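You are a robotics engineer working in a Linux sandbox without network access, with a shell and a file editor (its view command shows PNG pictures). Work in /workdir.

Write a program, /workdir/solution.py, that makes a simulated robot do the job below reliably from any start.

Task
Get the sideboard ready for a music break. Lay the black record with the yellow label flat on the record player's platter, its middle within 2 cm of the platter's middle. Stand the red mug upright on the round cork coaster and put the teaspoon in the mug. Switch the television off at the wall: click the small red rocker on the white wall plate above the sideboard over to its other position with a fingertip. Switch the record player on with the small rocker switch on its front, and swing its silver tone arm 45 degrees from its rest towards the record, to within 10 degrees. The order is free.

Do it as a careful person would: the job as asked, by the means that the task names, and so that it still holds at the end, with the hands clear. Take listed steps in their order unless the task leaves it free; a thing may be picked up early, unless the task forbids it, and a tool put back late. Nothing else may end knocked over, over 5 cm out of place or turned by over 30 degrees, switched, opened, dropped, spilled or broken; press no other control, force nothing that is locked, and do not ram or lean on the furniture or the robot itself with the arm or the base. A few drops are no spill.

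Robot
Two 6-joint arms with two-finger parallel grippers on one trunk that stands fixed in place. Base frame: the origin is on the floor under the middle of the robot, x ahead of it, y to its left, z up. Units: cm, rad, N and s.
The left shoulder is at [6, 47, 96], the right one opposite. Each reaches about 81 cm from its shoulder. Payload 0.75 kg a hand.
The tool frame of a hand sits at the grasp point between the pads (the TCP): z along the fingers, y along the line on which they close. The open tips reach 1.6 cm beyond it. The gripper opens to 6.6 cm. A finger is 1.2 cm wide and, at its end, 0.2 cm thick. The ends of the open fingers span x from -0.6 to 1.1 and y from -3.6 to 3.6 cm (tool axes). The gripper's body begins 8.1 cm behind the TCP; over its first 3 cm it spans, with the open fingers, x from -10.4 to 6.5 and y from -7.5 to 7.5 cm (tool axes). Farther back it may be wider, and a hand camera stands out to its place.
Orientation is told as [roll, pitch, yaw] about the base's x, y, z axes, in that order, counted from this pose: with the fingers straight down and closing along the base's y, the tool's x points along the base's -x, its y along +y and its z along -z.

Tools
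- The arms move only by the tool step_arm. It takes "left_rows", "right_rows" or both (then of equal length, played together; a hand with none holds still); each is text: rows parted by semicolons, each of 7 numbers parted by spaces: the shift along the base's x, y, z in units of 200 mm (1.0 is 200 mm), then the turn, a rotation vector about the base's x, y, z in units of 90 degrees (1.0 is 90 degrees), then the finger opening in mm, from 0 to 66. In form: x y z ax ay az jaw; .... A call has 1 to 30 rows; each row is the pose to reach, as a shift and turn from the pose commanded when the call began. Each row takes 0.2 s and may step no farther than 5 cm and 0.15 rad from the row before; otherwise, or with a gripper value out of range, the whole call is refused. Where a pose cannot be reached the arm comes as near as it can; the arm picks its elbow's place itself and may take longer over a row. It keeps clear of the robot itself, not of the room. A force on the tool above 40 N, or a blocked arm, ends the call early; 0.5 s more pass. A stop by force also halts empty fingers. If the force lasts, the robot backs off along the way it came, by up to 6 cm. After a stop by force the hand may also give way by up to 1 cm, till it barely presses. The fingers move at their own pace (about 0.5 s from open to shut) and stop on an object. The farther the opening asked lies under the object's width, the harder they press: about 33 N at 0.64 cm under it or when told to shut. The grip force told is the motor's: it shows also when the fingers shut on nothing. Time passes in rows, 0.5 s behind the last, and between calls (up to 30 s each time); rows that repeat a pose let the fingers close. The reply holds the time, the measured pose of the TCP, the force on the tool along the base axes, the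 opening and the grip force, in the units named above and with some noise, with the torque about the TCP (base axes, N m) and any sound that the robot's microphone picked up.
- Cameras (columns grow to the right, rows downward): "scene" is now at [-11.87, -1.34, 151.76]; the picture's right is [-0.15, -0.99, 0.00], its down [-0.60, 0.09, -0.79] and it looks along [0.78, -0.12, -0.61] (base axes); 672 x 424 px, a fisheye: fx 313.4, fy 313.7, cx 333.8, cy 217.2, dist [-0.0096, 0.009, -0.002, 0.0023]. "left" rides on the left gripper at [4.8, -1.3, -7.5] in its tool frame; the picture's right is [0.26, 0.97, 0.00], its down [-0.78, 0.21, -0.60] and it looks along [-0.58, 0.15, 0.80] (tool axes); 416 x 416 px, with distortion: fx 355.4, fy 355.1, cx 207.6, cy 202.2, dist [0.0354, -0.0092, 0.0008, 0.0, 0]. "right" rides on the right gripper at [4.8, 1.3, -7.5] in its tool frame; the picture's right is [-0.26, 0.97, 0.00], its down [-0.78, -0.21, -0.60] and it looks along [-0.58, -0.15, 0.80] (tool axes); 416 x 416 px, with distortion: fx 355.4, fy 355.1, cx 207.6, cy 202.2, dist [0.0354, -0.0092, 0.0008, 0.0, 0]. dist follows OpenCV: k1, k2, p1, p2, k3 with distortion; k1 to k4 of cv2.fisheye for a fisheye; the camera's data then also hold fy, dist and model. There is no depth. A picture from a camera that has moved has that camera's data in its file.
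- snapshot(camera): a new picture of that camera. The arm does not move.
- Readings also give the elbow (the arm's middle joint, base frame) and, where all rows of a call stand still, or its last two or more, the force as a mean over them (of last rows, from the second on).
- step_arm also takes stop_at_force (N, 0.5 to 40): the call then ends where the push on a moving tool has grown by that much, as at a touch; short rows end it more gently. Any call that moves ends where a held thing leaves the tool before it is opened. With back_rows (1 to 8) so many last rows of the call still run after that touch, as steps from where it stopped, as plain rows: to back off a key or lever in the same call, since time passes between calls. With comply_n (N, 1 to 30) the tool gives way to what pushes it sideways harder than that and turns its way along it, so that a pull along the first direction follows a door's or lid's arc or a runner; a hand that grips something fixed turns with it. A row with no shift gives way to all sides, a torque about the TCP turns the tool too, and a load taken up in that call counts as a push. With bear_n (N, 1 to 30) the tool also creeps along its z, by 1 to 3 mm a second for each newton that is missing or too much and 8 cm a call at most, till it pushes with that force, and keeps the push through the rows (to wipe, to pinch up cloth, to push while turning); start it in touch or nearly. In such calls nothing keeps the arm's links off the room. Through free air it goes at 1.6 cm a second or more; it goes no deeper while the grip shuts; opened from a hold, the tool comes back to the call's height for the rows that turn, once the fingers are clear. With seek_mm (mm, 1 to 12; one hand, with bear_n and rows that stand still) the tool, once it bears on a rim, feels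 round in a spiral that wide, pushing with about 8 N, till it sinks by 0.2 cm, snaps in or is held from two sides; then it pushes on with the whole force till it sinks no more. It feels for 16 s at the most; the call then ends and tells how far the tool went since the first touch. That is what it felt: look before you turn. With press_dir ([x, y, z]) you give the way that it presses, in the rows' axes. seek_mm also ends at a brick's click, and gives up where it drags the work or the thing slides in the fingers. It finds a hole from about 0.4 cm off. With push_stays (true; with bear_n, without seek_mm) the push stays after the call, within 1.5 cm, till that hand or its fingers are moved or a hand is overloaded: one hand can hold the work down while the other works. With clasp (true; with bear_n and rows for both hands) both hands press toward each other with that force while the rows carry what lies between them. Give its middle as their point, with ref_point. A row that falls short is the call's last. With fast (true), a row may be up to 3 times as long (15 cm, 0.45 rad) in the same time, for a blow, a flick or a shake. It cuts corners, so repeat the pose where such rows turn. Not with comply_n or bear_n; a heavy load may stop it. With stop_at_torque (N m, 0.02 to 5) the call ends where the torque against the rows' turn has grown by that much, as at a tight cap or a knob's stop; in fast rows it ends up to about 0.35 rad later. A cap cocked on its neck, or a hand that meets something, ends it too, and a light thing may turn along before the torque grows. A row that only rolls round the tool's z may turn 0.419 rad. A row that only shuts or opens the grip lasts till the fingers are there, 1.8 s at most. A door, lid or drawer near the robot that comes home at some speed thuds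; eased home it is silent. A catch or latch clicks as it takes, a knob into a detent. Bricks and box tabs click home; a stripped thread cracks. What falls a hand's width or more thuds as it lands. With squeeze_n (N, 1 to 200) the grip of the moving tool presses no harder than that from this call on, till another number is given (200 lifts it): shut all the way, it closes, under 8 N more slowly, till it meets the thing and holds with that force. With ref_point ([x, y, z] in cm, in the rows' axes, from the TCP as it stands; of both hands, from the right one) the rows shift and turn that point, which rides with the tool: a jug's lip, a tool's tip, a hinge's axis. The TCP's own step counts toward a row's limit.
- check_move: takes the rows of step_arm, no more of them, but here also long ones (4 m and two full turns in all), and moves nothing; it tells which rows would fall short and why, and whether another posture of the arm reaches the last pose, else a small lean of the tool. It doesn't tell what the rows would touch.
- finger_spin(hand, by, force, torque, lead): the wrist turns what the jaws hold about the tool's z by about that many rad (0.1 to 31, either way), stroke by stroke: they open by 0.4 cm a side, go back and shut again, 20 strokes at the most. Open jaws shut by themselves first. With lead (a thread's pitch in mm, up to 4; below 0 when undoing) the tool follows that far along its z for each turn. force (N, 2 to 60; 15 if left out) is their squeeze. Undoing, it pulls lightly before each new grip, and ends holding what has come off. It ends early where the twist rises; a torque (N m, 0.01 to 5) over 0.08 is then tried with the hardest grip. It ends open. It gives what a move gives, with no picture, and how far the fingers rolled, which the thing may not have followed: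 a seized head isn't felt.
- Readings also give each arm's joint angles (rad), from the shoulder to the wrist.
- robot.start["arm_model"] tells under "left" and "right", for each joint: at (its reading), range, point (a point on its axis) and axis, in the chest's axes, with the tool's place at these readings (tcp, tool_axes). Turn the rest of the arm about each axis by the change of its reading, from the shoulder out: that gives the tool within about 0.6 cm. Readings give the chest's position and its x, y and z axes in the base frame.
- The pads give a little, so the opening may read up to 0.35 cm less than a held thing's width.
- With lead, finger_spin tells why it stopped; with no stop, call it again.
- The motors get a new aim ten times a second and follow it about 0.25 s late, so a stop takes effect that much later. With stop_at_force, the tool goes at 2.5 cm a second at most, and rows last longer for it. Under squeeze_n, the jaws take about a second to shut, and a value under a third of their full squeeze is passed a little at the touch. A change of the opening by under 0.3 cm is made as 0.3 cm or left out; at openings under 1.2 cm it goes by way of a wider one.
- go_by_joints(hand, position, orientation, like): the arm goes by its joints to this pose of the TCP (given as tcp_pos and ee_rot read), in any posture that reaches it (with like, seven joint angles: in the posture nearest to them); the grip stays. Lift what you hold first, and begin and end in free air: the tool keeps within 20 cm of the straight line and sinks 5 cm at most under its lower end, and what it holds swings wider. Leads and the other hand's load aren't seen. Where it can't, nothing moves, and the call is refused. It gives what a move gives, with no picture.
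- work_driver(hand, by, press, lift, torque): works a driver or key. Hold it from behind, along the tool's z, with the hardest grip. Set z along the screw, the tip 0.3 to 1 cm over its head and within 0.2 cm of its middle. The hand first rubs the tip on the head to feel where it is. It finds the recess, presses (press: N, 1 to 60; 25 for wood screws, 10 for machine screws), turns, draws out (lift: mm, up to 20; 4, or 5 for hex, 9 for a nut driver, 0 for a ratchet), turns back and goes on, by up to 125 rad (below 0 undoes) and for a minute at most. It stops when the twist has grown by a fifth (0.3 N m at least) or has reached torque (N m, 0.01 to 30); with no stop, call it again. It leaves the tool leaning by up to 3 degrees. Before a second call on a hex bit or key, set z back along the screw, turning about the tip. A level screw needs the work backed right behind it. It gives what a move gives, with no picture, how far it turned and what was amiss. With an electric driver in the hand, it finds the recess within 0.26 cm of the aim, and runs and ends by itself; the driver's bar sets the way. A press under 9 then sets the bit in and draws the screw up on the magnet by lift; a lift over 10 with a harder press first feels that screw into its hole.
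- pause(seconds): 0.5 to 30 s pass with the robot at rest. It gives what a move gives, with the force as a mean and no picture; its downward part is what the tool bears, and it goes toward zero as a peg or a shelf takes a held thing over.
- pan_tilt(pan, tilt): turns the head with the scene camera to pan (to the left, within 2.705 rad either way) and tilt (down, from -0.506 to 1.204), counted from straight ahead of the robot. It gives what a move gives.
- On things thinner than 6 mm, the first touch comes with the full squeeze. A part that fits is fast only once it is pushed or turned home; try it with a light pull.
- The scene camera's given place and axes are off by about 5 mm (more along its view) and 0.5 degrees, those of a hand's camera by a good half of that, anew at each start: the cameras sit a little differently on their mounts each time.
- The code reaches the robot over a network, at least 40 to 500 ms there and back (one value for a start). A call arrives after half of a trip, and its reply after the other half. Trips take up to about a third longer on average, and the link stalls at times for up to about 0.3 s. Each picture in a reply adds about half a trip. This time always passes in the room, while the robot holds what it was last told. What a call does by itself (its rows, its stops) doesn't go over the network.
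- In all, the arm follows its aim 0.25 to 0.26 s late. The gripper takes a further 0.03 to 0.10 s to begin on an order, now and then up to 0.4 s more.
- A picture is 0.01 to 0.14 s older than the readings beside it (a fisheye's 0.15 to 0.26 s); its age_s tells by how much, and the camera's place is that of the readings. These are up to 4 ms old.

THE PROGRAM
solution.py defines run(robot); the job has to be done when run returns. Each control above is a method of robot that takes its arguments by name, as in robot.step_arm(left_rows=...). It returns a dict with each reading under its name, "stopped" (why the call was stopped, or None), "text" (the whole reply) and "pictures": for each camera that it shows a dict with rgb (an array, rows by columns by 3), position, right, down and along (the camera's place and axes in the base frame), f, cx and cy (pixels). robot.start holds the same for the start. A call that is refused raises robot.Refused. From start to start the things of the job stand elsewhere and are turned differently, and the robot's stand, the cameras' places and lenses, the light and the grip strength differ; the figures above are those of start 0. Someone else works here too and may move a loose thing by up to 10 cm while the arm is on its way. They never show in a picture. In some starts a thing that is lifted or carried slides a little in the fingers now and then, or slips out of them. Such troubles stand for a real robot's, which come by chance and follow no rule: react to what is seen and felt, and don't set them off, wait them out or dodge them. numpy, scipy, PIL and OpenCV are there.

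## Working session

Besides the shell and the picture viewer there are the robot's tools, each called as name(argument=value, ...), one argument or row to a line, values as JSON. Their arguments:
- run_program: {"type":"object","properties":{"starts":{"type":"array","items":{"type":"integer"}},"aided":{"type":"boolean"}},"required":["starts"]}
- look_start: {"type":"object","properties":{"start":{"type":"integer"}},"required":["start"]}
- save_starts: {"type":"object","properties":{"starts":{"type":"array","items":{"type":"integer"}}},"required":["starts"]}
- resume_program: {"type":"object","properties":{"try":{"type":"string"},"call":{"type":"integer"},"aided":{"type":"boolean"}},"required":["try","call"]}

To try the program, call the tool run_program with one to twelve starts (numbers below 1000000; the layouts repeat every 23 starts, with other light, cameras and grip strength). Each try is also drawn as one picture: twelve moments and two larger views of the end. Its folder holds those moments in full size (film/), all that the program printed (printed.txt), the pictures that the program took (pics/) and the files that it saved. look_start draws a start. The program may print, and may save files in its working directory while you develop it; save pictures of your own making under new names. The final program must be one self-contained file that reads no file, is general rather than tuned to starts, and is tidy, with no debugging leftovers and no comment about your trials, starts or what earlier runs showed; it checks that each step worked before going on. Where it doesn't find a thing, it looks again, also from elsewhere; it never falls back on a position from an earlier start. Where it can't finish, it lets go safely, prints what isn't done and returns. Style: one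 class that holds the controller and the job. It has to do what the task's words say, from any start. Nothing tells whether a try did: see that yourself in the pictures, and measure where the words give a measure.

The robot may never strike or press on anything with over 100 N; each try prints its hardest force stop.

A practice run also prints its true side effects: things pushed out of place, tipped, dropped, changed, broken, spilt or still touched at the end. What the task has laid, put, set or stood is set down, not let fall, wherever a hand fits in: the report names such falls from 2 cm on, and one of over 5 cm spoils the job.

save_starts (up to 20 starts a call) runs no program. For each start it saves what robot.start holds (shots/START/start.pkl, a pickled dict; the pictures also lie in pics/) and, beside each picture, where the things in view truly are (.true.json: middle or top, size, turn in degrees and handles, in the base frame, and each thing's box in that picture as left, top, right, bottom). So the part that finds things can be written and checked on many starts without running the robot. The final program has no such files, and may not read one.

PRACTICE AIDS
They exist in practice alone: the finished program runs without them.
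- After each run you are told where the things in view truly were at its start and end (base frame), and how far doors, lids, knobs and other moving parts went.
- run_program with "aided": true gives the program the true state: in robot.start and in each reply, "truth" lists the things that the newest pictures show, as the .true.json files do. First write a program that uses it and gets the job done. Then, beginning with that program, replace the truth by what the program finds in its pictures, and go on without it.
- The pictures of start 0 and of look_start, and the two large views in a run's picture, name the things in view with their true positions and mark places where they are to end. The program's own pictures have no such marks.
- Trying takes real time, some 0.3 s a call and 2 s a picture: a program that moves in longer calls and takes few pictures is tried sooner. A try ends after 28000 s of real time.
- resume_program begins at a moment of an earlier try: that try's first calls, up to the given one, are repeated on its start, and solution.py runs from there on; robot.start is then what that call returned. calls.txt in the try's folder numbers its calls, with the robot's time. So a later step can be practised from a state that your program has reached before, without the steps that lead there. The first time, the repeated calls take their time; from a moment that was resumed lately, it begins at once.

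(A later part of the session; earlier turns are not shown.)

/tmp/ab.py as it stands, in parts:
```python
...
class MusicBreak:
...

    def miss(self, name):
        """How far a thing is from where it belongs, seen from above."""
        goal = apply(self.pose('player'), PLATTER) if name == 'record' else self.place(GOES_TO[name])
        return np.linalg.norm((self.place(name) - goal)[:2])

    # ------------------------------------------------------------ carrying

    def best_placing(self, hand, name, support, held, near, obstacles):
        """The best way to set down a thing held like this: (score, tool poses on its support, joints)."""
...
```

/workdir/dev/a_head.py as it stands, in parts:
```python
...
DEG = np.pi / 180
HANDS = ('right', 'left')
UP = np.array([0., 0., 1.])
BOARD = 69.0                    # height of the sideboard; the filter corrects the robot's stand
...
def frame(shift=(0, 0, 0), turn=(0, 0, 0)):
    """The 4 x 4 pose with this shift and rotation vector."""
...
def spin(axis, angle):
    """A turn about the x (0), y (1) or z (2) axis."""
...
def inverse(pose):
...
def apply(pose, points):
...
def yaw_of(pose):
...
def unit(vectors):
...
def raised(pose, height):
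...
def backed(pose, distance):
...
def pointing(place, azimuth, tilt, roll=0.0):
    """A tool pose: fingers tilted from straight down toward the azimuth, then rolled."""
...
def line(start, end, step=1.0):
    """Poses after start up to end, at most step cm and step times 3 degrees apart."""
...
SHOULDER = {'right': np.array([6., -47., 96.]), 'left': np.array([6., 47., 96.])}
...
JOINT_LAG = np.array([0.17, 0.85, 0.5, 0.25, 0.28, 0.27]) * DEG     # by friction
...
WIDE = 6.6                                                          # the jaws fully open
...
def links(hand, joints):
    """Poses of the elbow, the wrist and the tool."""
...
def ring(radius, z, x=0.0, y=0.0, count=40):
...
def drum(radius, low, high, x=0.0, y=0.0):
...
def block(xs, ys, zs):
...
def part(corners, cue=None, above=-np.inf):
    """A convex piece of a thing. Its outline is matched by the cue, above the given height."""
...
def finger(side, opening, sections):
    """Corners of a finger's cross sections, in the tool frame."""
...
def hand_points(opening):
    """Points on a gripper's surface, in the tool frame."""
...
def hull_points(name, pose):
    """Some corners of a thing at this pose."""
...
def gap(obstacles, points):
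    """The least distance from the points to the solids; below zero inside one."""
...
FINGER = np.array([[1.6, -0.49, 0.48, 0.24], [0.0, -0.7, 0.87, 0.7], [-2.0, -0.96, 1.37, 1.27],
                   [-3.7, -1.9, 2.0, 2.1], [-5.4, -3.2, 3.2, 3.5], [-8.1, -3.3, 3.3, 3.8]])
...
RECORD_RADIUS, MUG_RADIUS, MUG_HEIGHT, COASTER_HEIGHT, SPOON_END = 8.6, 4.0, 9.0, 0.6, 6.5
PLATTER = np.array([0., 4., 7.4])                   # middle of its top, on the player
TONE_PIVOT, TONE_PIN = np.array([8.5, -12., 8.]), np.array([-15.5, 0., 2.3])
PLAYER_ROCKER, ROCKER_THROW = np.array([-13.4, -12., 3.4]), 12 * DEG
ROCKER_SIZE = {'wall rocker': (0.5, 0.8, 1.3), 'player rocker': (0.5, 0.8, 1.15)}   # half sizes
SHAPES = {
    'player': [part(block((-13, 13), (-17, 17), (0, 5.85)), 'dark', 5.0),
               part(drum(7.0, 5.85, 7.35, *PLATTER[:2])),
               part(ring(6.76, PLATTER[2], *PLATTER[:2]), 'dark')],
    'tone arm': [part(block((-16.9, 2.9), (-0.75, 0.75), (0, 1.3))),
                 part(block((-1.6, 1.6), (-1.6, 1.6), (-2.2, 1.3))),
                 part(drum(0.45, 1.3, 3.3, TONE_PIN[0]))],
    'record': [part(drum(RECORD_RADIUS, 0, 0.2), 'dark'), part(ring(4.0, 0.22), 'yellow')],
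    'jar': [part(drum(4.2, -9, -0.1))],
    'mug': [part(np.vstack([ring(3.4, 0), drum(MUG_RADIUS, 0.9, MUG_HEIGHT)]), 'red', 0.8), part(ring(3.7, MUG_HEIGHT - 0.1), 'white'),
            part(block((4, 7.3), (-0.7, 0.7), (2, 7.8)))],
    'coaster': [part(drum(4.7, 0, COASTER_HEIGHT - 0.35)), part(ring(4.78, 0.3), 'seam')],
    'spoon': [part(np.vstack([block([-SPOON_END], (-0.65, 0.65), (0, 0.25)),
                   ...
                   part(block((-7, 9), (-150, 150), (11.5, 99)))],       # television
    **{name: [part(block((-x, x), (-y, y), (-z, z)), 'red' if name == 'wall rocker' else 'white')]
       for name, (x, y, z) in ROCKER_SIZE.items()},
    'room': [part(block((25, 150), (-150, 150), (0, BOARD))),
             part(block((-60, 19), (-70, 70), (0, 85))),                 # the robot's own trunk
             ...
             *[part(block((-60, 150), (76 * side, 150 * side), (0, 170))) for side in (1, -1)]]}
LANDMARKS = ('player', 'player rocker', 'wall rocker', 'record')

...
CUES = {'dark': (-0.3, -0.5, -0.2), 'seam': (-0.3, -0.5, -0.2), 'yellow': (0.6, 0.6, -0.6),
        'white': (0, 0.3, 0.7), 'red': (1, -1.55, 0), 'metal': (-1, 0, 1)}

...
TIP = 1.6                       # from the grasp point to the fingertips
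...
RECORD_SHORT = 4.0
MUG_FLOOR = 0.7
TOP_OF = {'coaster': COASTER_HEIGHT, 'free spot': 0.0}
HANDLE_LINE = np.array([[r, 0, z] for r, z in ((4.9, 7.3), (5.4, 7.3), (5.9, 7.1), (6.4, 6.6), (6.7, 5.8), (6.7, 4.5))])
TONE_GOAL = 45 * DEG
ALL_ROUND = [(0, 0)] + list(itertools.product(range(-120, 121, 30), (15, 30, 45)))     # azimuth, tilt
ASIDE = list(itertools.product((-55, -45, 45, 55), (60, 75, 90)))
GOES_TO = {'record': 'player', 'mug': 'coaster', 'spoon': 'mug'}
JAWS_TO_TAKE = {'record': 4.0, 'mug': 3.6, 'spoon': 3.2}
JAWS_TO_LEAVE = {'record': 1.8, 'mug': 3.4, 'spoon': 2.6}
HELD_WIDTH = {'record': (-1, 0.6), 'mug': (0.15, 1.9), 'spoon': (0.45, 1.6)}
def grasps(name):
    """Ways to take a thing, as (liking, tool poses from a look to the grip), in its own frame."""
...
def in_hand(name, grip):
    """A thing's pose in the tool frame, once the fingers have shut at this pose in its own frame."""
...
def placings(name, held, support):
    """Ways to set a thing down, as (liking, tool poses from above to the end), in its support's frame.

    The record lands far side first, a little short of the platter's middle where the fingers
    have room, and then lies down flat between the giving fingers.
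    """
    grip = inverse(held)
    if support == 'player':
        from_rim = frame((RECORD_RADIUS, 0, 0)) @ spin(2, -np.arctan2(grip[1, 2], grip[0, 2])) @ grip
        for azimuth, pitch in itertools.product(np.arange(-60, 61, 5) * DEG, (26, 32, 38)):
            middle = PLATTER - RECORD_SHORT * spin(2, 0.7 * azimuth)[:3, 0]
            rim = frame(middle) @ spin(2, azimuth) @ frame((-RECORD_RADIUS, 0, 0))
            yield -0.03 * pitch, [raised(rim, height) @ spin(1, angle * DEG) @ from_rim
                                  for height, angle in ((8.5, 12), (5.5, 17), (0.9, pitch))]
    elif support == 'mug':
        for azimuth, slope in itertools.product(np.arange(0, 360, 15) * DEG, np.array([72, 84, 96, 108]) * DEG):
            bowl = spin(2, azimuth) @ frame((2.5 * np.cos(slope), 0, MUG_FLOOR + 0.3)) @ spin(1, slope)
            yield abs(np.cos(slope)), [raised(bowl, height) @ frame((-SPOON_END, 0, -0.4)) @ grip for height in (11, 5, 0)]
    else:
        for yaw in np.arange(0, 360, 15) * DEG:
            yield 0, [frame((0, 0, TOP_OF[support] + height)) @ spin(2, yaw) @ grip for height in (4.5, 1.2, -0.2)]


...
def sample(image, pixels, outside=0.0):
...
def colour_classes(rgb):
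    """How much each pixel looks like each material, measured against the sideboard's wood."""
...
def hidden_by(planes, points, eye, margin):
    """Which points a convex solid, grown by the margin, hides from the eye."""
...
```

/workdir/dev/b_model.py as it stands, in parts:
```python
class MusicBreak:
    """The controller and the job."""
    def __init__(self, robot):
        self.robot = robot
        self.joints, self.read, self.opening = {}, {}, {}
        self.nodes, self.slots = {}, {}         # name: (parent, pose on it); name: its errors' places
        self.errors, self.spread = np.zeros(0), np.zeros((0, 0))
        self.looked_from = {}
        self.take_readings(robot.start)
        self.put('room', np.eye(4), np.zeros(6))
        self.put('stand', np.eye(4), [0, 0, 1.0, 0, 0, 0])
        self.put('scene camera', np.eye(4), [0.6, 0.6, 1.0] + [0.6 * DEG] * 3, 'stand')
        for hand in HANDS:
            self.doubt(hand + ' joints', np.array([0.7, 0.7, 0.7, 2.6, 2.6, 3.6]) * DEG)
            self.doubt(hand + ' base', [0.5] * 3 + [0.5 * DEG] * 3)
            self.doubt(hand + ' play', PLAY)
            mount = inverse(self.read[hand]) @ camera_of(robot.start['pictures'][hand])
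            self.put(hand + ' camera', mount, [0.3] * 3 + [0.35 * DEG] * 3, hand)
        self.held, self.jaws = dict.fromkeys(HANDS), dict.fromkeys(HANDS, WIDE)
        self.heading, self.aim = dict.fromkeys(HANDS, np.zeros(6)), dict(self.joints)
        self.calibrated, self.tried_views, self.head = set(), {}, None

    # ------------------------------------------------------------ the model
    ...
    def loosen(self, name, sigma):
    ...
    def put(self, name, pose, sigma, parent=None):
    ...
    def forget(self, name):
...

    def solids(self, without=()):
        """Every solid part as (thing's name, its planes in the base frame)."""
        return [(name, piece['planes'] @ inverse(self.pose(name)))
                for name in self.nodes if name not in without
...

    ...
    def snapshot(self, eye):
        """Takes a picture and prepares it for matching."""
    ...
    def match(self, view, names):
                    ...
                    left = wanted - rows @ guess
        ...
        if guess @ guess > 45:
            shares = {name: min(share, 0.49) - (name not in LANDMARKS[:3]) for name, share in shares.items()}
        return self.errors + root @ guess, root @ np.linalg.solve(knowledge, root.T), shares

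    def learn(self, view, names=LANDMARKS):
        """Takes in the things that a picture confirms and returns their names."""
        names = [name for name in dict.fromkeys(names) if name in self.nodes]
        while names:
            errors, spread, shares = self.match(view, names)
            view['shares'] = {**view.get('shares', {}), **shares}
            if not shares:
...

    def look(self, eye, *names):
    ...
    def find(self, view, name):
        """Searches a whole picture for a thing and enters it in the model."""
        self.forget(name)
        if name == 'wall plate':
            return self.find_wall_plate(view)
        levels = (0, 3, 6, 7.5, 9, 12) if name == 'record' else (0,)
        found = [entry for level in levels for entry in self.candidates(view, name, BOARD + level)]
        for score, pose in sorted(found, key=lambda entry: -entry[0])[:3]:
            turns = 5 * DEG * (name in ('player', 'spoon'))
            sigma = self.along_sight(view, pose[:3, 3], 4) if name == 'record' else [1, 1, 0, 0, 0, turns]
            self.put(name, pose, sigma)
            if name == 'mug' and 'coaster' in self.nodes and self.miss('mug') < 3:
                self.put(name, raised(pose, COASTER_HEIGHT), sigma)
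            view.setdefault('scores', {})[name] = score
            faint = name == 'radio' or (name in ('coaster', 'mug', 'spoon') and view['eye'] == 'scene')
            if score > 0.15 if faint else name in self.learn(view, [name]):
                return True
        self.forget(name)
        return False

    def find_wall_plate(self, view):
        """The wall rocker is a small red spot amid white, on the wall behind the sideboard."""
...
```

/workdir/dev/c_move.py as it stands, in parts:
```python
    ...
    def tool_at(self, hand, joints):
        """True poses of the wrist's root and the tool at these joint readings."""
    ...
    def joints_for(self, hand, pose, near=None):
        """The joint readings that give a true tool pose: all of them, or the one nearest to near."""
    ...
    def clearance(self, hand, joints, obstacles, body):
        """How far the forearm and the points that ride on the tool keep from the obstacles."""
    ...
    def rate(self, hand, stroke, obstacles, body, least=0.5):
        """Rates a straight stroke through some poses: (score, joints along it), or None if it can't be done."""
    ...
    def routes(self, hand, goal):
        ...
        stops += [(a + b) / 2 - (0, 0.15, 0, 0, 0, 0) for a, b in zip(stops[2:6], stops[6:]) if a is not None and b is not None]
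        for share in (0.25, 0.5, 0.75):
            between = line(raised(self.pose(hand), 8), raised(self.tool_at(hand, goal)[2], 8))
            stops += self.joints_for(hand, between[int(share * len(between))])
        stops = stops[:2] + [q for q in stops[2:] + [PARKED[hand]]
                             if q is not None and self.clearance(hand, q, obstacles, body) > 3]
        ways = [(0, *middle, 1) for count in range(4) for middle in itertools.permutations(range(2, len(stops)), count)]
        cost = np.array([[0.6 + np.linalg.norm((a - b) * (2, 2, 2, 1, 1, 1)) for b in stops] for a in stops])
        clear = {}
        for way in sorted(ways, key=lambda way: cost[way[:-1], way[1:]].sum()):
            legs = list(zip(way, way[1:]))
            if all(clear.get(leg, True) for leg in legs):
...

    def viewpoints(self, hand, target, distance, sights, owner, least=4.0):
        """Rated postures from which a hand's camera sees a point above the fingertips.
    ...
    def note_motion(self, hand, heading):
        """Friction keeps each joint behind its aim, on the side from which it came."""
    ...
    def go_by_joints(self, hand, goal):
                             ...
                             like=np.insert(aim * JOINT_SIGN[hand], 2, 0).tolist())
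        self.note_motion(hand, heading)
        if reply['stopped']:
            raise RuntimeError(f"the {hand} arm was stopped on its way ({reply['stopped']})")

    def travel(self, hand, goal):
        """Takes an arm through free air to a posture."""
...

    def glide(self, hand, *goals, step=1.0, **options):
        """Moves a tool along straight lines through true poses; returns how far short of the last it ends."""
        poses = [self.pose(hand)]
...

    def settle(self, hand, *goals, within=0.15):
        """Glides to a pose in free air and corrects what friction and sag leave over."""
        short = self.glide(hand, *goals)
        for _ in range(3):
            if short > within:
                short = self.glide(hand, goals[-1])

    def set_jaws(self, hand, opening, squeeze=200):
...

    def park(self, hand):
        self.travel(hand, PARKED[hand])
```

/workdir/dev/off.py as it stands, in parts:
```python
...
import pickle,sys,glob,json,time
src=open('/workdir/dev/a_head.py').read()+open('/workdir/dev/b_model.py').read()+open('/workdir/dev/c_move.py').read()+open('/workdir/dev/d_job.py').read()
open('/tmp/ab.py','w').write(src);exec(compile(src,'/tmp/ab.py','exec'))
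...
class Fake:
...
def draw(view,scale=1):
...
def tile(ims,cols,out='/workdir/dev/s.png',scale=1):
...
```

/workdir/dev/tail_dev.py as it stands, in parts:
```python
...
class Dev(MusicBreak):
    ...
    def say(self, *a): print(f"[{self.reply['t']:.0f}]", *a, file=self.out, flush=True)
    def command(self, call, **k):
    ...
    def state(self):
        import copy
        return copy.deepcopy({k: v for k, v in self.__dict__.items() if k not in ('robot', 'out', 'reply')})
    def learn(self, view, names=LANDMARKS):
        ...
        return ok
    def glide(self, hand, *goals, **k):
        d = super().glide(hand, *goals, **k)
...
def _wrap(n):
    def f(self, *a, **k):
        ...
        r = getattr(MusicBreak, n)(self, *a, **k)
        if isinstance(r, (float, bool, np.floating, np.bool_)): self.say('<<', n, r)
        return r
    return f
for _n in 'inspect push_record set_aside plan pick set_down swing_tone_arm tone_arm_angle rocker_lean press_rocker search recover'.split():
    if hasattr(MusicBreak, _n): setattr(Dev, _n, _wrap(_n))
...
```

```bash
cd /workdir/dev; cp -r /workdir/dev /tmp/dev_v1; python - <<'E'
import re
p='a_head.py';s=open(p).read()
def rep(a,b):
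    global s
    assert s.count(a)==1,(s.count(a),a);s=s.replace(a,b)
rep("""PLATTER = np.array([0., 4., 7.4])                   # middle of its top, on the player
""","""PLATTER = np.array([0., 4., 7.4])                   # the middle of its top, on the player
""")
rep("""ROCKER_SIZE = {'wall rocker': (0.5, 0.8, 1.3), 'player rocker': (0.5, 0.8, 1.15)}   # half sizes
""","""ROCKER = block((-0.45, 0.15), (-0.73, 0.73), (-1.3, 1.3))
""")
rep("""    'player': [part(block((-13, 13), (-17, 17), (0, 5.85)), 'dark', 5.0),
               part(drum(7.0, 5.85, 7.35, *PLATTER[:2])),
               part(ring(6.76, PLATTER[2], *PLATTER[:2]), 'dark')],
""","""    'player': [part(block((-13, 13), (-17, 17), (0, 5.85)), 'dark', 5.0)],
    'platter': [part(drum(7.0, -1.55, -0.05)), part(ring(6.76, 0), 'dark')],
""")
rep("part(drum(RECORD_RADIUS, 0, 0.2), 'dark')","part(drum(RECORD_RADIUS, 0, 0.2), 'black')")
rep("""'red', 0.8), part(ring(3.7, MUG_HEIGHT - 0.1), 'white'),
""","""'red', 0.8),
            part(ring(3.65, MUG_HEIGHT - 0.1), 'not red'),
""")
rep("""    **{name: [part(block((-x, x), (-y, y), (-z, z)), 'red' if name == 'wall rocker' else 'white')]
       for name, (x, y, z) in ROCKER_SIZE.items()},
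""","""    'wall rocker': [part(ROCKER, 'red')],
    'player rocker': [part(ROCKER, 'white')],
""")
rep("LANDMARKS = ('player', 'player rocker', 'wall rocker', 'record')","LANDMARKS = ('player', 'platter', 'player rocker', 'wall rocker', 'record')")
rep("""        'white': (0, 0.3, 0.7), 'red': (1, -1.55, 0), 'metal': (-1, 0, 1)}""",
"""        'black': (-1, 0, 0.6), 'white': (0, 0.3, 0.7), 'red': (1, -1.55, 0), 'not red': (-1.3, 1.5, 0),
        'metal': (-1, 0, 1)}""")
rep("TOP_OF = {'coaster': COASTER_HEIGHT, 'free spot': 0.0}","TOP_OF = {'coaster': COASTER_HEIGHT, 'platter': 0.0, 'free spot': 0.0}")
rep("ASIDE = list(itertools.product((-55, -45, 45, 55), (60, 75, 90)))","ASIDE = list(itertools.product((-75, -60, -45, 45, 60, 75), (45, 60, 75, 90)))\nABOVE = [sight for sight in ALL_ROUND if sight[1] <= 15]\nASLANT = [sight for sight in ALL_ROUND if sight[1] >= 30]")
rep("GOES_TO = {'record': 'player',","GOES_TO = {'record': 'platter',")
rep("    if support == 'player':","    if support == 'platter':")
rep("""            middle = PLATTER - RECORD_SHORT * spin(2, 0.7 * azimuth)[:3, 0]
""","""            middle = -RECORD_SHORT * spin(2, 0.7 * azimuth)[:3, 0]
""")
rep("""        for yaw in np.arange(0, 360, 15) * DEG:
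            yield 0,""","""        for yaw in np.arange(0, 360 if support == 'coaster' else 1, 15) * DEG:
            yield 0,""")
open(p,'w').write(s)

p='b_model.py';s=open(p).read()
rep("""        names = [name for name in dict.fromkeys(names) if name in self.nodes]
""","""        names = [name for name in dict.fromkeys(names) if name in self.nodes]
        if 'platter' in names and 'record' in self.nodes and not self.held_by('record') and self.miss('record') < 10:
            names.remove('platter')
""")
rep("""    def solids(self, without=()):""","""    def miss(self, name):
        \"\"\"How far a thing is from where it belongs, seen from above.\"\"\"
        return np.linalg.norm((self.place(name) - self.place(GOES_TO[name]))[:2])

    def held_by(self, name):
        return next((hand for hand in HANDS if self.held[hand] == name), None)

    def solids(self, without=()):""")
rep("(name not in LANDMARKS[:3])","(name in GOES_TO)")
rep("""        for score, pose in sorted(found, key=lambda entry: -entry[0])[:3]:
""","""        faint = name == 'radio' or (name in ('coaster', 'mug', 'spoon') and view['eye'] == 'scene')
        if faint:
            found = [entry for entry in found if all(np.linalg.norm(entry[1][:2, 3] - place[:2]) > 3
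                                                     for place in self.ruled_out.get(name, ()))]
        for score, pose in sorted(found, key=lambda entry: -entry[0])[:3]:
""")
rep("""            faint = name == 'radio' or (name in ('coaster', 'mug', 'spoon') and view['eye'] == 'scene')
            if score""","""            if score""")
rep("""        self.calibrated, self.tried_views, self.head = set(), {}, None
""","""        self.calibrated, self.tried_views, self.ruled_out, self.head = set(), {}, {}, None
        self.taken_from, self.overview, self.first_side, self.presses = None, None, {}, {}
""")
rep("""        if name == 'wall plate':
            return self.find_wall_plate(view)
""","""        if name == 'wall plate':
            return self.find_wall_plate(view)
""")
rep("""            self.put(name, pose, sigma)
            if name == 'mug' and""","""            self.put(name, pose, sigma)
            if name == 'player':
                self.put('platter', frame(PLATTER), np.zeros(6), 'player')
            if name == 'mug' and""")
rep("name in self.learn(view, [name]):\n                return True\n        self.forget(name)","name in self.learn(view, [name] + ['platter'] * (name == 'player')):\n                return True\n        self.forget(name)")
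open(p,'w').write(s)

p='c_move.py';s=open(p).read()
rep("""        for share in (0.25, 0.5, 0.75):
            between = line(raised(self.pose(hand), 8), raised(self.tool_at(hand, goal)[2], 8))
            stops += self.joints_for(hand, between[int(share * len(between))])
""","""        for share, rise in itertools.product((0.25, 0.5, 0.75), (2, 8)):
            between = line(raised(self.pose(hand), rise), raised(self.tool_at(hand, goal)[2], rise))
            stops += self.joints_for(hand, between[int(share * len(between))])
""")
rep("""for b in stops] for a in stops])
""","""for b in stops] for a in stops])
        if self.held[hand]:                     # a load is carried low
            cost += 0.1 * np.maximum([links(hand, q)[2][2, 3] - self.place(hand)[2] for q in stops], 0)
""")
rep('''    def glide(self, hand, *goals, step=1.0, **options):
        """Moves a tool along straight lines through true poses; returns how far short of the last it ends."""''',
'''    def glide(self, hand, *goals, step=1.0, touch=False, **options):
        """Moves a tool along straight lines through true poses; returns how far short of the last it ends.

        With touch it may end against something, so that its aim lies beyond it.
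        """''')
rep("""        self.note_motion(hand, heading)
        if stopped and""","""        self.note_motion(hand, heading)
        if touch and not stopped:
            self.aim[hand] = joints + JOINT_LAG * heading
        if stopped and""")
rep("""        for _ in range(3):
            if short > within:
                short = self.glide(hand, goals[-1])
""","""        for slack in (1, 1.3, 1.8):
            if short > within * slack:
                short = self.glide(hand, goals[-1])
""")
rep("""    def park(self, hand):""","""    def withdraw(self, hand):
        \"\"\"Draws a hand away from its work: upward if it points down, else backward.\"\"\"
        tool = self.pose(hand)
        if tool[2, 2] < -np.cos(47 * DEG):
            self.glide(hand, raised(tool, 3), raised(backed(tool, 3), 5))
        else:
            self.glide(hand, backed(tool, 4), raised(backed(tool, 6), 4))
        self.set_jaws(hand, WIDE)

    def park(self, hand):""")
open(p,'w').write(s)
E
cat > d_job.py <<'E'

    # ------------------------------------------------------------ finding the things

    def enter(self, view, name):
        """Finds a thing in a picture, along with what belongs to it."""
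        if not self.find(view, name):
            return False
        if name == 'player':
            self.put('tone arm', frame(TONE_PIVOT), np.zeros(6), 'player')
            self.put('player rocker', frame(PLAYER_ROCKER), [0.05] * 3 + [0, ROCKER_THROW, 0], 'player')
        if name == 'record' and self.place(name)[2] > BOARD + 3 and self.miss('record') > 25:
            self.put('jar', self.pose(name), np.zeros(6))
        if name == 'mug':
            pose = self.pose(name)
            yaw, _ = self.best_turn(view, pose, np.arange(0, 360, 5), 'red', HANDLE_LINE, behind=SHAPES[name][0])
            self.put(name, pose @ spin(2, yaw), [0.4, 0.4, 0, 0, 0, 0])
        return True

    def best_turn(self, view, pose, yaws, cue, points, beside=(), behind=None):
        """The turn about a pose's z at which points show a cue best, against those beside them, and how well."""
        eye = self.place(view['camera'])

        def shown(points, yaw):
            world = apply(pose @ spin(2, yaw * DEG), points)
            pixels = self.pixels(view, world)
            seen = sample(view['free'], pixels) > 0.99
            if behind:
                seen &= ~hidden_by(behind['planes'] @ inverse(pose), world, eye, 0.5)
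            return np.where(seen, np.minimum(sample(view['cues'][cue], pixels), 0.5), np.nan)

        scores = [np.nan_to_num(shown(points, yaw) - np.max([shown(side, yaw) for side in beside] or [0], 0)).mean()
                  for yaw in yaws]
        scores = ndimage.gaussian_filter1d(scores, 1)
        return yaws[np.argmax(scores)] * DEG, scores.max()

    def survey(self):
        """Parks the arms and takes a picture with the head camera."""
        for hand in HANDS:
            self.park(hand)
        self.overview = self.snapshot('scene')
        self.learn(self.overview)
        return self.overview

    def search(self, *names):
        """Finds things with the head camera, turned if need be, or else with the hands' cameras."""
        missing = names
        for pan, tilt in ((-0.15, 0.85), (0.35, 0.7), (-0.55, 0.7)):
            if missing:
                self.command('pan_tilt', pan=pan, tilt=tilt)
                view = self.survey()
                missing = [name for name in missing if not self.enter(view, name)]
        for y in (-37, -57, -17, 3) if 'player' in self.nodes and 'wall plate' in self.nodes else ():
            if missing:
                view = self.view_of(apply(self.pose('player'), (0, y, 0)), 42, 'room', ALL_ROUND)
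                missing = [name for name in missing if not self.enter(view, name)]
        if missing:
            self.ruled_out.clear()
            raise RuntimeError('cannot find the ' + ' or the '.join(missing))

    def use(self, hand):
        """Gets an arm ready: the other one parked, its own errors learnt from a few different looks."""
        self.park(HANDS[hand == 'right'])
        self.set_jaws(hand, WIDE)
        if hand in self.calibrated:
            return
        options = [self.viewpoints(hand, apply(self.pose(name), point), 37, ALL_ROUND, name, least=7)
                   for name, point in (('player', (2, -4, 8)), ('record', (0, 0, 0))) if name in self.nodes]
        used, good = [], 0
        for found in [found for found in options if found] * 6:
            used.append(max(found, key=lambda o: o[0] + 0.6 * min([2] + [np.linalg.norm(o[1] - q) for q in used]))[1])
            self.travel(hand, used[-1])
            good += bool(self.look(hand))
            if good == 3:
                return self.calibrated.add(hand)
        raise RuntimeError(f'the {hand} camera cannot make out the player')

    def view_of(self, target, distance, owner, sights):
        """Takes a picture of a point with a hand's camera, from a side not tried before."""
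        for hand in sorted(HANDS, key=lambda h: np.linalg.norm(target - SHOULDER[h]) - 12 * (h in self.calibrated)):
            options = self.viewpoints(hand, target, distance, sights, owner)
            if options and hand not in self.calibrated:
                self.use(hand)
                options = self.viewpoints(hand, target, distance, sights, owner)
            if options:
                break
        else:
            raise RuntimeError(f'neither hand can get a view of the {owner}')
        self.use(hand)
        tried = self.tried_views.setdefault(owner, [])
        tried.append(max(options, key=lambda o: o[0] - 0.15 * np.linalg.norm(o[1] - self.joints[hand])
                         - sum(np.linalg.norm(o[1] - q) < 0.7 for q in tried))[1])
        self.travel(hand, tried[-1])
        view = self.snapshot(hand)
        self.learn(view, [name for name in LANDMARKS if name != owner])
        return view

    def inspect(self, name, sights=ALL_ROUND):
        """Measures a loose thing from close by, and returns the picture."""
        for attempt in range(6):
            if name not in self.nodes:
                self.search(name)
            place = self.place(name)
            view = self.view_of(place + UP * (MUG_HEIGHT - 2) * (name == 'mug'), 30, name, sights)
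            if self.enter(view, name):
                return view
            if attempt:
                self.ruled_out.setdefault(name, []).append(place)
        raise RuntimeError(f'cannot make out the {name}')

    # ------------------------------------------------------------ carrying

    def best_placing(self, hand, name, support, held, near, obstacles):
        """The best way to set down a thing held like this: (score, tool poses on its support, joints)."""
        base, body = self.pose(support), hand_points(JAWS_TO_LEAVE[name])
        around, load = self.obstacles([name, support]), hull_points(name, held)
        load = load[apply(inverse(held), load)[:, 2] > 0.5] if name == 'mug' else load[:0]
        best = None
        for liking, stroke in placings(name, held, support):
            poses = [base @ pose for pose in stroke]
            rated = self.rate(hand, poses, obstacles, body[body[:, 2] < -0.5])
            if rated:
                room = min(gap(around, apply(pose, load)) for pose in poses) if len(load) else 1
                score = rated[0] + liking - 0.12 * np.linalg.norm(rated[1][0] - near) + min(room, 1)
                if room > 0.15 and (best is None or score > best[0]):
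                    best = score, stroke, rated[1][0]
        return best

    def plan(self, name, support):
        """The best way to take a thing so that it can be set down: (hand, tool poses on it, joints), or None."""
        pose, obstacles, picks = self.pose(name), self.obstacles([name]), []
        body = hand_points(JAWS_TO_TAKE[name])
        for hand, (liking, stroke) in itertools.product(HANDS, grasps(name)):
            rated = self.rate(hand, [pose @ p for p in stroke], obstacles, body[body[:, 2] < -0.5])
            if rated and self.clearance(hand, rated[1][0], obstacles, hand_points(WIDE)) > 1:
                picks.append((rated[0] + liking + 0.3 * (hand in self.calibrated), hand, stroke, rated[1][0]))
        plans = []
        for score, hand, stroke, joints in sorted(picks, key=lambda pick: -pick[0]):
            placing = self.best_placing(hand, name, support, in_hand(name, stroke[-1]), joints, obstacles)
            plans += [(score + placing[0], hand, stroke, joints)] if placing else []
            if len(plans) == 25:
                break
        return max(plans, key=lambda plan: plan[0])[1:] if plans else None

    def pick(self, name, hand, stroke, joints):
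        """Goes to a thing, looks whether it is still there, takes it and lifts it."""
        self.use(hand)
        self.travel(hand, joints)
        self.loosen(name, [0.3, 0.3, 0, 0, 0, 0.02 * (name == 'spoon')])
        if name not in self.look(hand, name):
            raise RuntimeError(f'the {name} is no longer where it was')
        _, near, grip = [self.pose(name) @ pose for pose in stroke]
        self.set_jaws(hand, JAWS_TO_TAKE[name])
        self.settle(hand, near)
        if self.glide(hand, grip, step=0.6) > 0.9:
            raise RuntimeError(f'something is in the way at the {name}')
        self.set_jaws(hand, 0)
        held = in_hand(name, inverse(self.pose(name)) @ self.pose(hand))
        self.put(name, held, [0.25] * 3 + [2 * DEG] * 3, hand)
        self.held[hand], self.taken_from = name, grip
        self.glide(hand, raised(grip, 4.5))
        if not self.holds(hand):
            raise RuntimeError(f'the {name} is not in the fingers')

    def holds(self, hand):
        """Whether a hand still has its load, by the jaws' width and by sight; learns how the load sits."""
        name = self.held[hand]
        least, most = HELD_WIDTH[name]
        if not least < self.opening[hand] < most:
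            return False
        self.loosen(name, [0.4] * 3 + [4 * DEG] * 3)
        return any(name in self.look(eye, name) for eye in (hand, 'scene')) or name != 'record'

    def set_down(self, name, support, hand):
        """Takes the held thing to its place, lets go and draws back."""
        held = inverse(self.pose(hand)) @ self.pose(name)
        placing = self.best_placing(hand, name, support, held, self.joints[hand], self.obstacles())
        if placing is None:
            raise RuntimeError(f'there is no way to set the {name} down')
        self.travel(hand, placing[2])
        if not self.holds(hand):
            raise RuntimeError(f'the {name} has left the fingers')
        self.look('scene', name)
        regrip = inverse(held) @ inverse(self.pose(hand)) @ self.pose(name)
        _, near, end = [self.pose(support) @ pose @ held @ inverse(regrip) @ inverse(held) for pose in placing[1]]
        self.settle(hand, near, within=0.3)
        self.glide(hand, end, step=0.5, touch=True)
        lying = self.pose(name)
        self.release(hand)
        if support in TOP_OF:
            level = self.place(support)[2] + TOP_OF[support]
            self.put(name, frame((*lying[:2, 3], level)) @ spin(2, yaw_of(lying)), [0.6, 0.6, 0, 0, 0, 0])
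        self.withdraw(hand)

    def release(self, hand):
        name, self.held[hand] = self.held[hand], None
        self.set_jaws(hand, JAWS_TO_LEAVE[name])
        self.forget(name)

    def carry(self, name, support):
        """Moves a thing that has just been measured; False where neither arm can."""
        plan = self.plan(name, support)
        if plan is not None:
            self.pick(name, *plan)
            self.set_down(name, support, plan[0])
        return plan is not None

    def free_spots(self, name):
        """Places where the sideboard is seen to be bare, first those that both arms reach well."""
        view, obstacles = self.survey(), self.obstacles([name, 'room'])
        bare = colour_classes(view['rgb'])['bare']
        places = apply(self.pose('player'), block(np.arange(-12, 17, 4), np.arange(-72, -20, 4), [0]))
        places = [place for place in places
                  if gap(obstacles, place + np.vstack([drum(4.5, 0.1, 9), drum(2, 0.1, 9)])) > 1.5
                  and sample(bare, self.pixels(view, place + np.vstack([ring(4.5, 0), ring(2, 0)]))).mean() > 0.9]
        return sorted(places, key=lambda place: max(np.linalg.norm(place - SHOULDER[hand]) for hand in HANDS))

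    def set_aside(self, name, then):
        """Moves a thing to a free spot, such that it or another one can then be brought to its place."""
        node, places = self.nodes[name], self.free_spots(name)
        for place, yaw in itertools.product(places[:6], (0, 90, 180, 270, 45, 135, 225, 315)):
            self.put('free spot', frame(place) @ spin(2, yaw * DEG), np.zeros(6))
            self.nodes[name] = self.nodes['free spot']
            helps = gap(self.obstacles([name, 'room']), hull_points(name, self.pose(name))) > 1
            helps = helps and self.plan(then, GOES_TO[then]) is not None
            self.nodes[name] = node
            if helps and self.carry(name, 'free spot'):
                return
        raise RuntimeError(f'neither arm can bring the {then} to the {GOES_TO[then]}')

    def best_stroke(self, options, opening, name):
        """Of (liking, tool poses, tag) the best for either hand: (hand, tag, joints at its start)."""
        obstacles, body, rated = self.obstacles([name]), hand_points(opening), []
        for (liking, stroke, tag), hand in itertools.product(options, HANDS):
            entry = self.rate(hand, stroke, obstacles, body[body[:, 2] < -1])
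            if entry and self.clearance(hand, entry[1][0], obstacles, hand_points(WIDE)) > 1:
                rated.append((entry[0] + liking + 0.3 * (hand in self.calibrated), hand, tag, entry[1][0]))
        if not rated:
            raise RuntimeError(f'cannot reach the {name}')
        hand, tag, joints = max(rated, key=lambda entry: entry[0])[1:]
        self.use(hand)
        self.travel(hand, joints)
        self.look(hand)
        return hand, tag

    def push_record(self):
        """Slides the record to the platter's middle, with two fingertips against its rim."""
        def stroke(tilt, roll):
            goal = self.place('platter')
            start = np.r_[self.place('record')[:2], goal[2]]
            azimuth = np.arctan2(goal[1] - start[1], goal[0] - start[0])
            tool = pointing((0, 0, 0), 0, tilt * DEG, roll * DEG)
            pad = apply(tool, np.linspace(*finger(1, 0, FINGER[:2]).reshape(2, 4, 3), 20).reshape(-1, 3))
            level = pad[:, 2].min() + 0.85
            leading = pad[np.argmax(pad[:, 0] - 4 * abs(pad[:, 2] - level)), 0]
            touching = spin(2, azimuth) @ frame((-np.sqrt(RECORD_RADIUS ** 2 - 4) - leading, 0, 0.1 - level)) @ tool
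            behind = frame(start - 1.3 * spin(2, azimuth)[:3, 0]) @ touching
            return [raised(backed(behind, 2), 4), raised(behind, 2), behind, frame(goal) @ touching]

        ways = itertools.product(range(-45, 66, 10), (0, 180))
        hand, way = self.best_stroke([(0, stroke(*way), way) for way in ways], 4.0, 'record')
        _, above, behind, end = stroke(*way)
        self.set_jaws(hand, 4.0)
        self.settle(hand, above, behind, within=0.25)
        self.glide(hand, end, step=0.5)
        back = frame(1.2 * unit(behind[:3, 3] - end[:3, 3])) @ end
        self.glide(hand, back, raised(back, 5))
        self.set_jaws(hand, WIDE)
        self.put('record', self.pose('platter'), [0.6, 0.6, 0, 0, 0, 0])

    # ------------------------------------------------------------ tone arm and rockers

    def tone_arm_angle(self):
        """Measures how far the tone arm stands from its rest, toward the record."""
        view = self.view_of(apply(self.pose('player'), TONE_PIVOT + (-8, 3, 0)), 34, 'tone arm', ALL_ROUND)
        tube = block(np.arange(-12.5, -2.5, 0.5), (-0.15, 0, 0.15), [0.8])
        yaw, clearness = self.best_turn(view, self.pose('player') @ frame(TONE_PIVOT), np.arange(-60, 6, 0.5),
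                                        'white', tube, [tube + (0, side, 0) for side in (-1.1, 1.1)])
        if clearness < 0.08:
            raise RuntimeError('cannot make out the tone arm')
        self.nodes['tone arm'] = ('player', frame(TONE_PIVOT) @ spin(2, yaw))
        return -yaw

    def swing_tone_arm(self, start):
        """Takes the tone arm lightly by its pin and leads it round."""
        def stroke(azimuth, tilt, roll):
            pins = [apply(self.pose('player') @ frame(TONE_PIVOT) @ spin(2, -angle), TONE_PIN + (0, 0, 0.2))
                    for angle in np.linspace(start, TONE_GOAL, 7)]
            arc = [backed(pointing(pin, azimuth * DEG, tilt * DEG, roll * DEG), TIP - 0.7) for pin in pins]
            return [raised(backed(arc[0], 4), 2), raised(arc[0], 2), *arc, raised(backed(arc[-1], 3), 5)]

        ways = itertools.product(range(-90, 91, 15), (15, 30, 45), (0, 180))
        hand, way = self.best_stroke([(-0.01 * way[1], stroke(*way), way) for way in ways], 3.0, 'tone arm')
        _, near, pin, *arc, _ = stroke(*way)
        self.set_jaws(hand, 3.0)
        self.settle(hand, near)
        self.settle(hand, pin, within=0.25)
        self.set_jaws(hand, 0, squeeze=12)
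        if not 0.4 < self.opening[hand] < 1.2:
            raise RuntimeError("the fingers missed the tone arm's pin")
        self.glide(hand, *arc)
        self.nodes['tone arm'] = ('player', frame(TONE_PIVOT) @ spin(2, -TONE_GOAL))
        self.set_jaws(hand, 2.6)
        self.withdraw(hand)

    def rocker_side(self, name):
        """Looks from the side which half of a rocker stands out: 1 for the lower, -1 for the upper."""
        view = self.view_of(self.place(name), 20, name, ASIDE)
        parent, seat = self.nodes[name]

        def fit(side):
            self.put(name, frame(seat[:3, 3]) @ spin(1, side * ROCKER_THROW), [0.1] * 3 + [0, DEG, 0], parent)
            return self.match(view, [name])[2].get(name, 0)

        (worse, _), (better, side) = sorted((fit(side), side) for side in (1, -1))
        fit(side)
        if better < max(0.7, worse + 0.15):
            raise RuntimeError(f'cannot make out how the {name} stands')
        self.learn(view, [name])
        return side

    def press_rocker(self, name, side, depth):
        """Presses the half of a rocker that stands out, with the shut fingertips, that far beyond its click."""
        def stroke(azimuth, tilt, roll):
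            seat = self.pose(name) @ spin(1, -side * ROCKER_THROW)
            tool = pointing((0, 0, 0), azimuth * DEG, tilt * DEG, roll * DEG)
            tips = apply(tool, np.vstack([finger(jaw, 0, FINGER[:1]) for jaw in (1, -1)]))
            leading = np.average(tips, 0, np.exp(8 * tips[:, 0]))
            spot = apply(spin(1, -side * ROCKER_THROW), (ROCKER[:, 0].min(), 0, -side * 0.6 * ROCKER[:, 2].max()))
            pressed = frame(spot - leading) @ tool
            return [seat @ pose for pose in (backed(frame((-2, 0, 0)) @ pressed, 3.5), frame((-1.6, 0, 0)) @ pressed,
                                             frame((depth, 0, 0)) @ pressed)]

        ways = itertools.product(range(-30, 31, 15), range(45, 106, 10), (0, 90, 180, -90))
        hand, way = self.best_stroke([(-0.015 * np.hypot(way[0], way[1] - 90), stroke(*way), way) for way in ways], 0, name)
        away, near, pressed = stroke(*way)
        self.set_jaws(hand, 0, squeeze=15)
        self.settle(hand, near, within=0.15)
        self.glide(hand, pressed, step=0.3, touch=True)
        self.glide(hand, near, away)
        self.set_jaws(hand, WIDE)

    # ------------------------------------------------------------ the job
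    # Each chore looks first. It returns True if all is as it should be, and else does the next move.

    def find_things(self):
        self.search(*[name for name in ('player', 'wall plate', 'record', 'radio') if name not in self.nodes])
        for name in ('mug', 'coaster', 'spoon'):
            self.enter(self.overview, name)
        return True

    def lay_record(self):
        self.inspect('record')
        on_platter = self.miss('record') < 7 and abs(self.place('record')[2] - self.place('platter')[2]) < 1.2
        if on_platter and self.miss('record') < 1.2:
            return True
        if on_platter:
            self.push_record()
        elif not self.carry('record', 'platter'):
            self.inspect('mug')
            self.set_aside('mug', then='record')

    def stand_mug(self):
        if 'mug' in self.nodes and 'coaster' in self.nodes and self.miss('mug') < 3:
            for _ in range(2):
                view = self.inspect('mug', ASLANT)
                self.loosen('coaster', [0.5, 0.5, 0, 0, 0, 0])
                if 'coaster' in self.learn(view, ['coaster']):
                    break
            else:
                self.inspect('coaster')
            if self.miss('mug') < 1.3:
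                return True
        else:
            self.inspect('coaster')
            self.inspect('mug')
        if not self.carry('mug', 'coaster'):
            self.set_aside('mug', then='mug')

    def put_spoon_in(self):
        view = self.inspect('mug', ABOVE)
        handle = np.array([[r, 0, MUG_HEIGHT + 1.7 * (r - 3.55)] for r in np.linspace(3.8, 4.7, 7)])
        _, clearness = self.best_turn(view, self.pose('mug'), np.arange(0, 360, 3), 'metal', handle,
                                      [handle + (0, side, 0) for side in (-1.3, 1.3)])
        if 'spoon' not in self.nodes and clearness > 0.15:
            return True
        self.inspect('spoon')
        if not self.carry('spoon', 'mug'):
            self.set_aside('spoon', then='spoon')

    def set_tone_arm(self):
        angle = self.tone_arm_angle()
        if abs(angle - TONE_GOAL) < 6 * DEG:
            return True
        self.swing_tone_arm(angle)

    def switch(self, name):
        side = self.rocker_side(name)
        if side != self.first_side.setdefault(name, side):
            return True
        self.presses[name] = self.presses.get(name, 0) + 1
        self.press_rocker(name, side, min(0.2 * self.presses[name], 0.7))

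    def recover(self):
        """After trouble: what is still held goes back to where it was taken, and the hands draw clear."""
        for hand in HANDS:
            if self.held[hand]:
                above = raised(self.taken_from, 4.5)
                near = np.linalg.norm(self.place(hand) - above[:3, 3]) < 6
                if self.holds(hand) or (near and self.held[hand] == 'record'):
                    if not near:
                        self.travel(hand, self.joints_for(hand, above, self.joints[hand]))
                    self.glide(hand, above, self.taken_from, touch=True)
                self.release(hand)
            if self.jaws[hand] != WIDE:
                self.set_jaws(hand, max(self.jaws[hand], 2.6))
                self.withdraw(hand)

    def see_through(self, chore):
        """Repeats a chore till it is seen to be done; returns the last trouble if it never is."""
        trouble = 'it did not come right'
        for _ in range(10):
            try:
                self.recover()
                if chore():
                    return None
            except (RuntimeError, self.robot.Refused) as error:
                trouble = str(error)
                print('Trying again:', trouble)
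        return trouble

    def work(self):
        chores = {'lay the record on the platter': self.lay_record,
                  'stand the mug on the coaster': self.stand_mug,
                  'put the teaspoon in the mug': self.put_spoon_in,
                  'switch the television off': lambda: self.switch('wall rocker'),
                  'swing the tone arm': self.set_tone_arm,
                  'switch the player on': lambda: self.switch('player rocker')}
        lost = self.see_through(self.find_things)
        undone = {text: lost or self.see_through(chore) for text, chore in chores.items()}
        self.see_through(lambda: bool(self.survey()))
        for text, trouble in undone.items():
            if trouble:
                print(f'Not done: {text} ({trouble}).')
E
python - <<'E'
p='/workdir/dev/tail_dev.py';s=open(p).read()
s=s.replace("'inspect push_record set_aside plan pick set_down swing_tone_arm tone_arm_angle rocker_lean press_rocker search recover'","'inspect push_record set_aside pick set_down swing_tone_arm tone_arm_angle rocker_side press_rocker search holds lay_record stand_mug put_spoon_in'")
s=s.replace("isinstance(r, (float, bool,","isinstance(r, (int, float, bool,")
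s=s.replace("""    def glide(self""","""    def best_turn(self, view, pose, yaws, cue, *a, **k):
        r = super().best_turn(view, pose, yaws, cue, *a, **k); self.say('turn', view['n'], cue, '%.1f %.2f' % (r[0] / DEG, r[1])); return r
    def match(self, view, names):
        r = super().match(view, names)
        if len(names) == 1 and 'rocker' in names[0] and view['eye'] != 'scene': self.say('   match', r[2])
        return r
    def see_through(self, chore):
        def logged():
            try: return chore()
            except Exception as e:
                self.say('!!', repr(e)); raise
        return super().see_through(logged)
    def glide(self""")
s=s.replace("if k not in ('robot', 'out', 'reply')","if k not in ('robot', 'out', 'reply', 'overview')")
open(p,'w').write(s)
E
cat > rv.py <<'E'
"replays a logged view: m,view=redo(L,k)"
from off import *
import copy
def load(run): return pickle.load(open(f'/workdir/runs/{run}/log.pkl','rb'))
def redo(L,k):
    v=L['views'][k];rb=Fake(L['start']);m=MusicBreak(rb);m.__dict__.update(copy.deepcopy(v['before']));m.reply=v['reply'];rb.pic=v['picture']
    if 'player' in m.nodes and 'platter' not in m.nodes: m.put('platter',frame(PLATTER),np.zeros(6),'player')
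    return m,m.snapshot(v['eye'])
E
cat > /tmp/t.py <<'E'
import sys;sys.path.insert(0,'/workdir/dev')
from rv import *
L=load('008_start3');ims=[]
for k,n in ((5,'mug'),(16,'mug'),(17,'mug'),(18,'mug'),(20,'mug'),(25,'mug'),(6,'record'),(7,'record'),(8,'record'),(13,'record'),(15,'record'),(14,'record'),(9,'record'),(19,'mug'),(24,'spoon')):
    m,v=redo(L,k)
    if k in(5,16,20,25,6,13,15): ok=m.enter(v,n)
    else:
        if m.held_by(n): m.loosen(n,[.4]*3+[4*DEG]*3)
        ok=m.learn(v,LANDMARKS+(n,))
    print(k,ok,v['shares'],m.place(n),m.errors[m.slots[n]]*[1,1,1,57,57,57])
    if v['eye']!='scene': ims.append(draw(v))
    if k in (20,25,16,5):
        handle = np.array([[r, 0, MUG_HEIGHT + 1.7 * (r - 3.55)] for r in np.linspace(3.8, 4.7, 7)])
        print('spoon',m.best_turn(v, m.pose('mug'), np.arange(0, 360, 3), 'metal', handle,[handle + (0, side, 0) for side in (-1.3, 1.3)]),'yaw',yaw_of(m.pose('mug'))/DEG)
        if k>=20:
            m.loosen('coaster',[.5,.5,0,0,0,0]);print(m.learn(v,['coaster']),v['shares'],m.place('coaster'))
tile(ims,4)
for k,name in ((29,'wall rocker'),(31,'wall rocker'),(25,'player rocker'),(10,'player rocker')):
    m,v=redo(L,k);parent,seat=m.nodes[name]
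    for side in (1,-1):
        m.put(name, frame(seat[:3, 3]) @ spin(1, side * ROCKER_THROW), [0.1] * 3 + [0, DEG, 0], parent);print(k,side,m.match(v,[name])[2])
E
python /tmp/t.py
```

```text
5 True {'mug': np.float64(0.8059701492537313)} [ 37.64 -50.94  69.  ] [0. 0. 0. 0. 0. 0.]
spoon (np.float64(0.3141592653589793), np.float32(0.14487736)) yaw -5.000000000000009
16 True {'mug': np.float64(0.7669172932330827)} [ 38.18 -49.87  69.  ] [0. 0. 0. 0. 0. 0.]
spoon (np.float64(6.230825429619756), np.float32(0.14241655)) yaw -5.000000000000009
17 {'mug'} {'mug': np.float64(0.8015873015873016)} [ 38.01 -49.94  69.  ] [-0.2  -0.09  0.    0.    0.    0.  ]
18 set() {'mug': np.float64(0.2857142857142857)} [ 51.33 -12.21  73.56] [0. 0. 0. 0. 0. 0.]
20 True {'mug': np.float64(0.8467153284671532)} [ 51.85 -12.63  69.6 ] [0. 0. 0. 0. 0. 0.]
spoon (np.float64(3.612831551628262), np.float32(0.114806905)) yaw 35.0
{'coaster'} {'mug': np.float64(0.8467153284671532), 'coaster': np.float64(0.7777777777777778)} [ 51.79 -12.1   69.  ]
25 True {'mug': np.float64(0.85)} [ 52.45 -12.95  69.  ] [0. 0. 0. 0. 0. 0.]
spoon (np.float64(2.775073510670984), np.float32(1.039649)) yaw 180.0
set() {'mug': np.float64(0.85), 'coaster': np.float64(0.4772727272727273)} [ 51.88 -12.13  69.  ]
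6 True {'record': np.float64(1.0)} [ 59.65 -31.34  77.97] [-1.85  0.16  5.97  0.    0.    0.  ]
7 {'record'} {'record': np.float64(0.9782608695652174)} [ 59.52 -30.99  78.02] [-1.98  0.51  6.02  0.   -0.   -0.  ]
8 {'record', 'platter'} {'platter': np.float64(0.8888888888888888), 'record': np.float64(0.9411764705882353)} [49.64 14.14 82.86] [ 0.31 -0.24  0.04 -0.54 -0.38  0.08]
13 True {'record': np.float64(0.7428571428571429)} [48.14 14.09 76.58] [ 0.14  0.09  1.58 -0.    0.    0.  ]
15 True {'record': np.float64(0.8518518518518519)} [51.6  15.69 76.75] [-1.4  -1.31  7.75  0.    0.    0.  ]
14 {'record', 'player'} {'player': np.float64(1.0), 'record': np.float64(0.7372881355932204)} [48.21 14.26 76.64] [-0.29 -0.24  1.64  0.    0.    0.  ]
9 {'wall rocker', 'record', 'player'} {'player': np.float64(0.967741935483871), 'wall rocker': np.float64(1.0), 'record': np.float64(0.8085106382978723)} [49.25 14.3  83.06] [ 0.26  0.17  0.17 -2.37 -0.97 -0.49]
19 {'player rocker', 'wall rocker', 'record', 'player'} {'player': np.float64(1.0), 'player rocker': np.float64(0.8), 'wall rocker': np.float64(1.0), 'record': np.float64(0.85)} [ 51.62 -12.79  73.85] [-0.17 -0.51  0.24  2.12 -1.05 -0.02]
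24 {'player rocker', 'wall rocker', 'record', 'player'} {'player': np.float64(0.9393939393939394), 'player rocker': np.float64(0.8), 'wall rocker': np.float64(1.0), 'record': np.float64(0.8333333333333334)} [ 53.27 -12.75  87.6 ] [ 0.12 -0.21  0.21  0.15  1.55  0.89]
29 1 {'wall rocker': np.float64(0.4358974358974359)}
29 -1 {'wall rocker': np.float64(1.0)}
31 1 {'wall rocker': np.float64(1.0)}
31 -1 {'wall rocker': np.float64(0.48717948717948717)}
25 1 {'player rocker': np.float64(0.9)}
25 -1 {'player rocker': np.float64(0.5)}
10 1 {'player rocker': np.float64(0.95)}
10 -1 {'player rocker': np.float64(0.5)}
```

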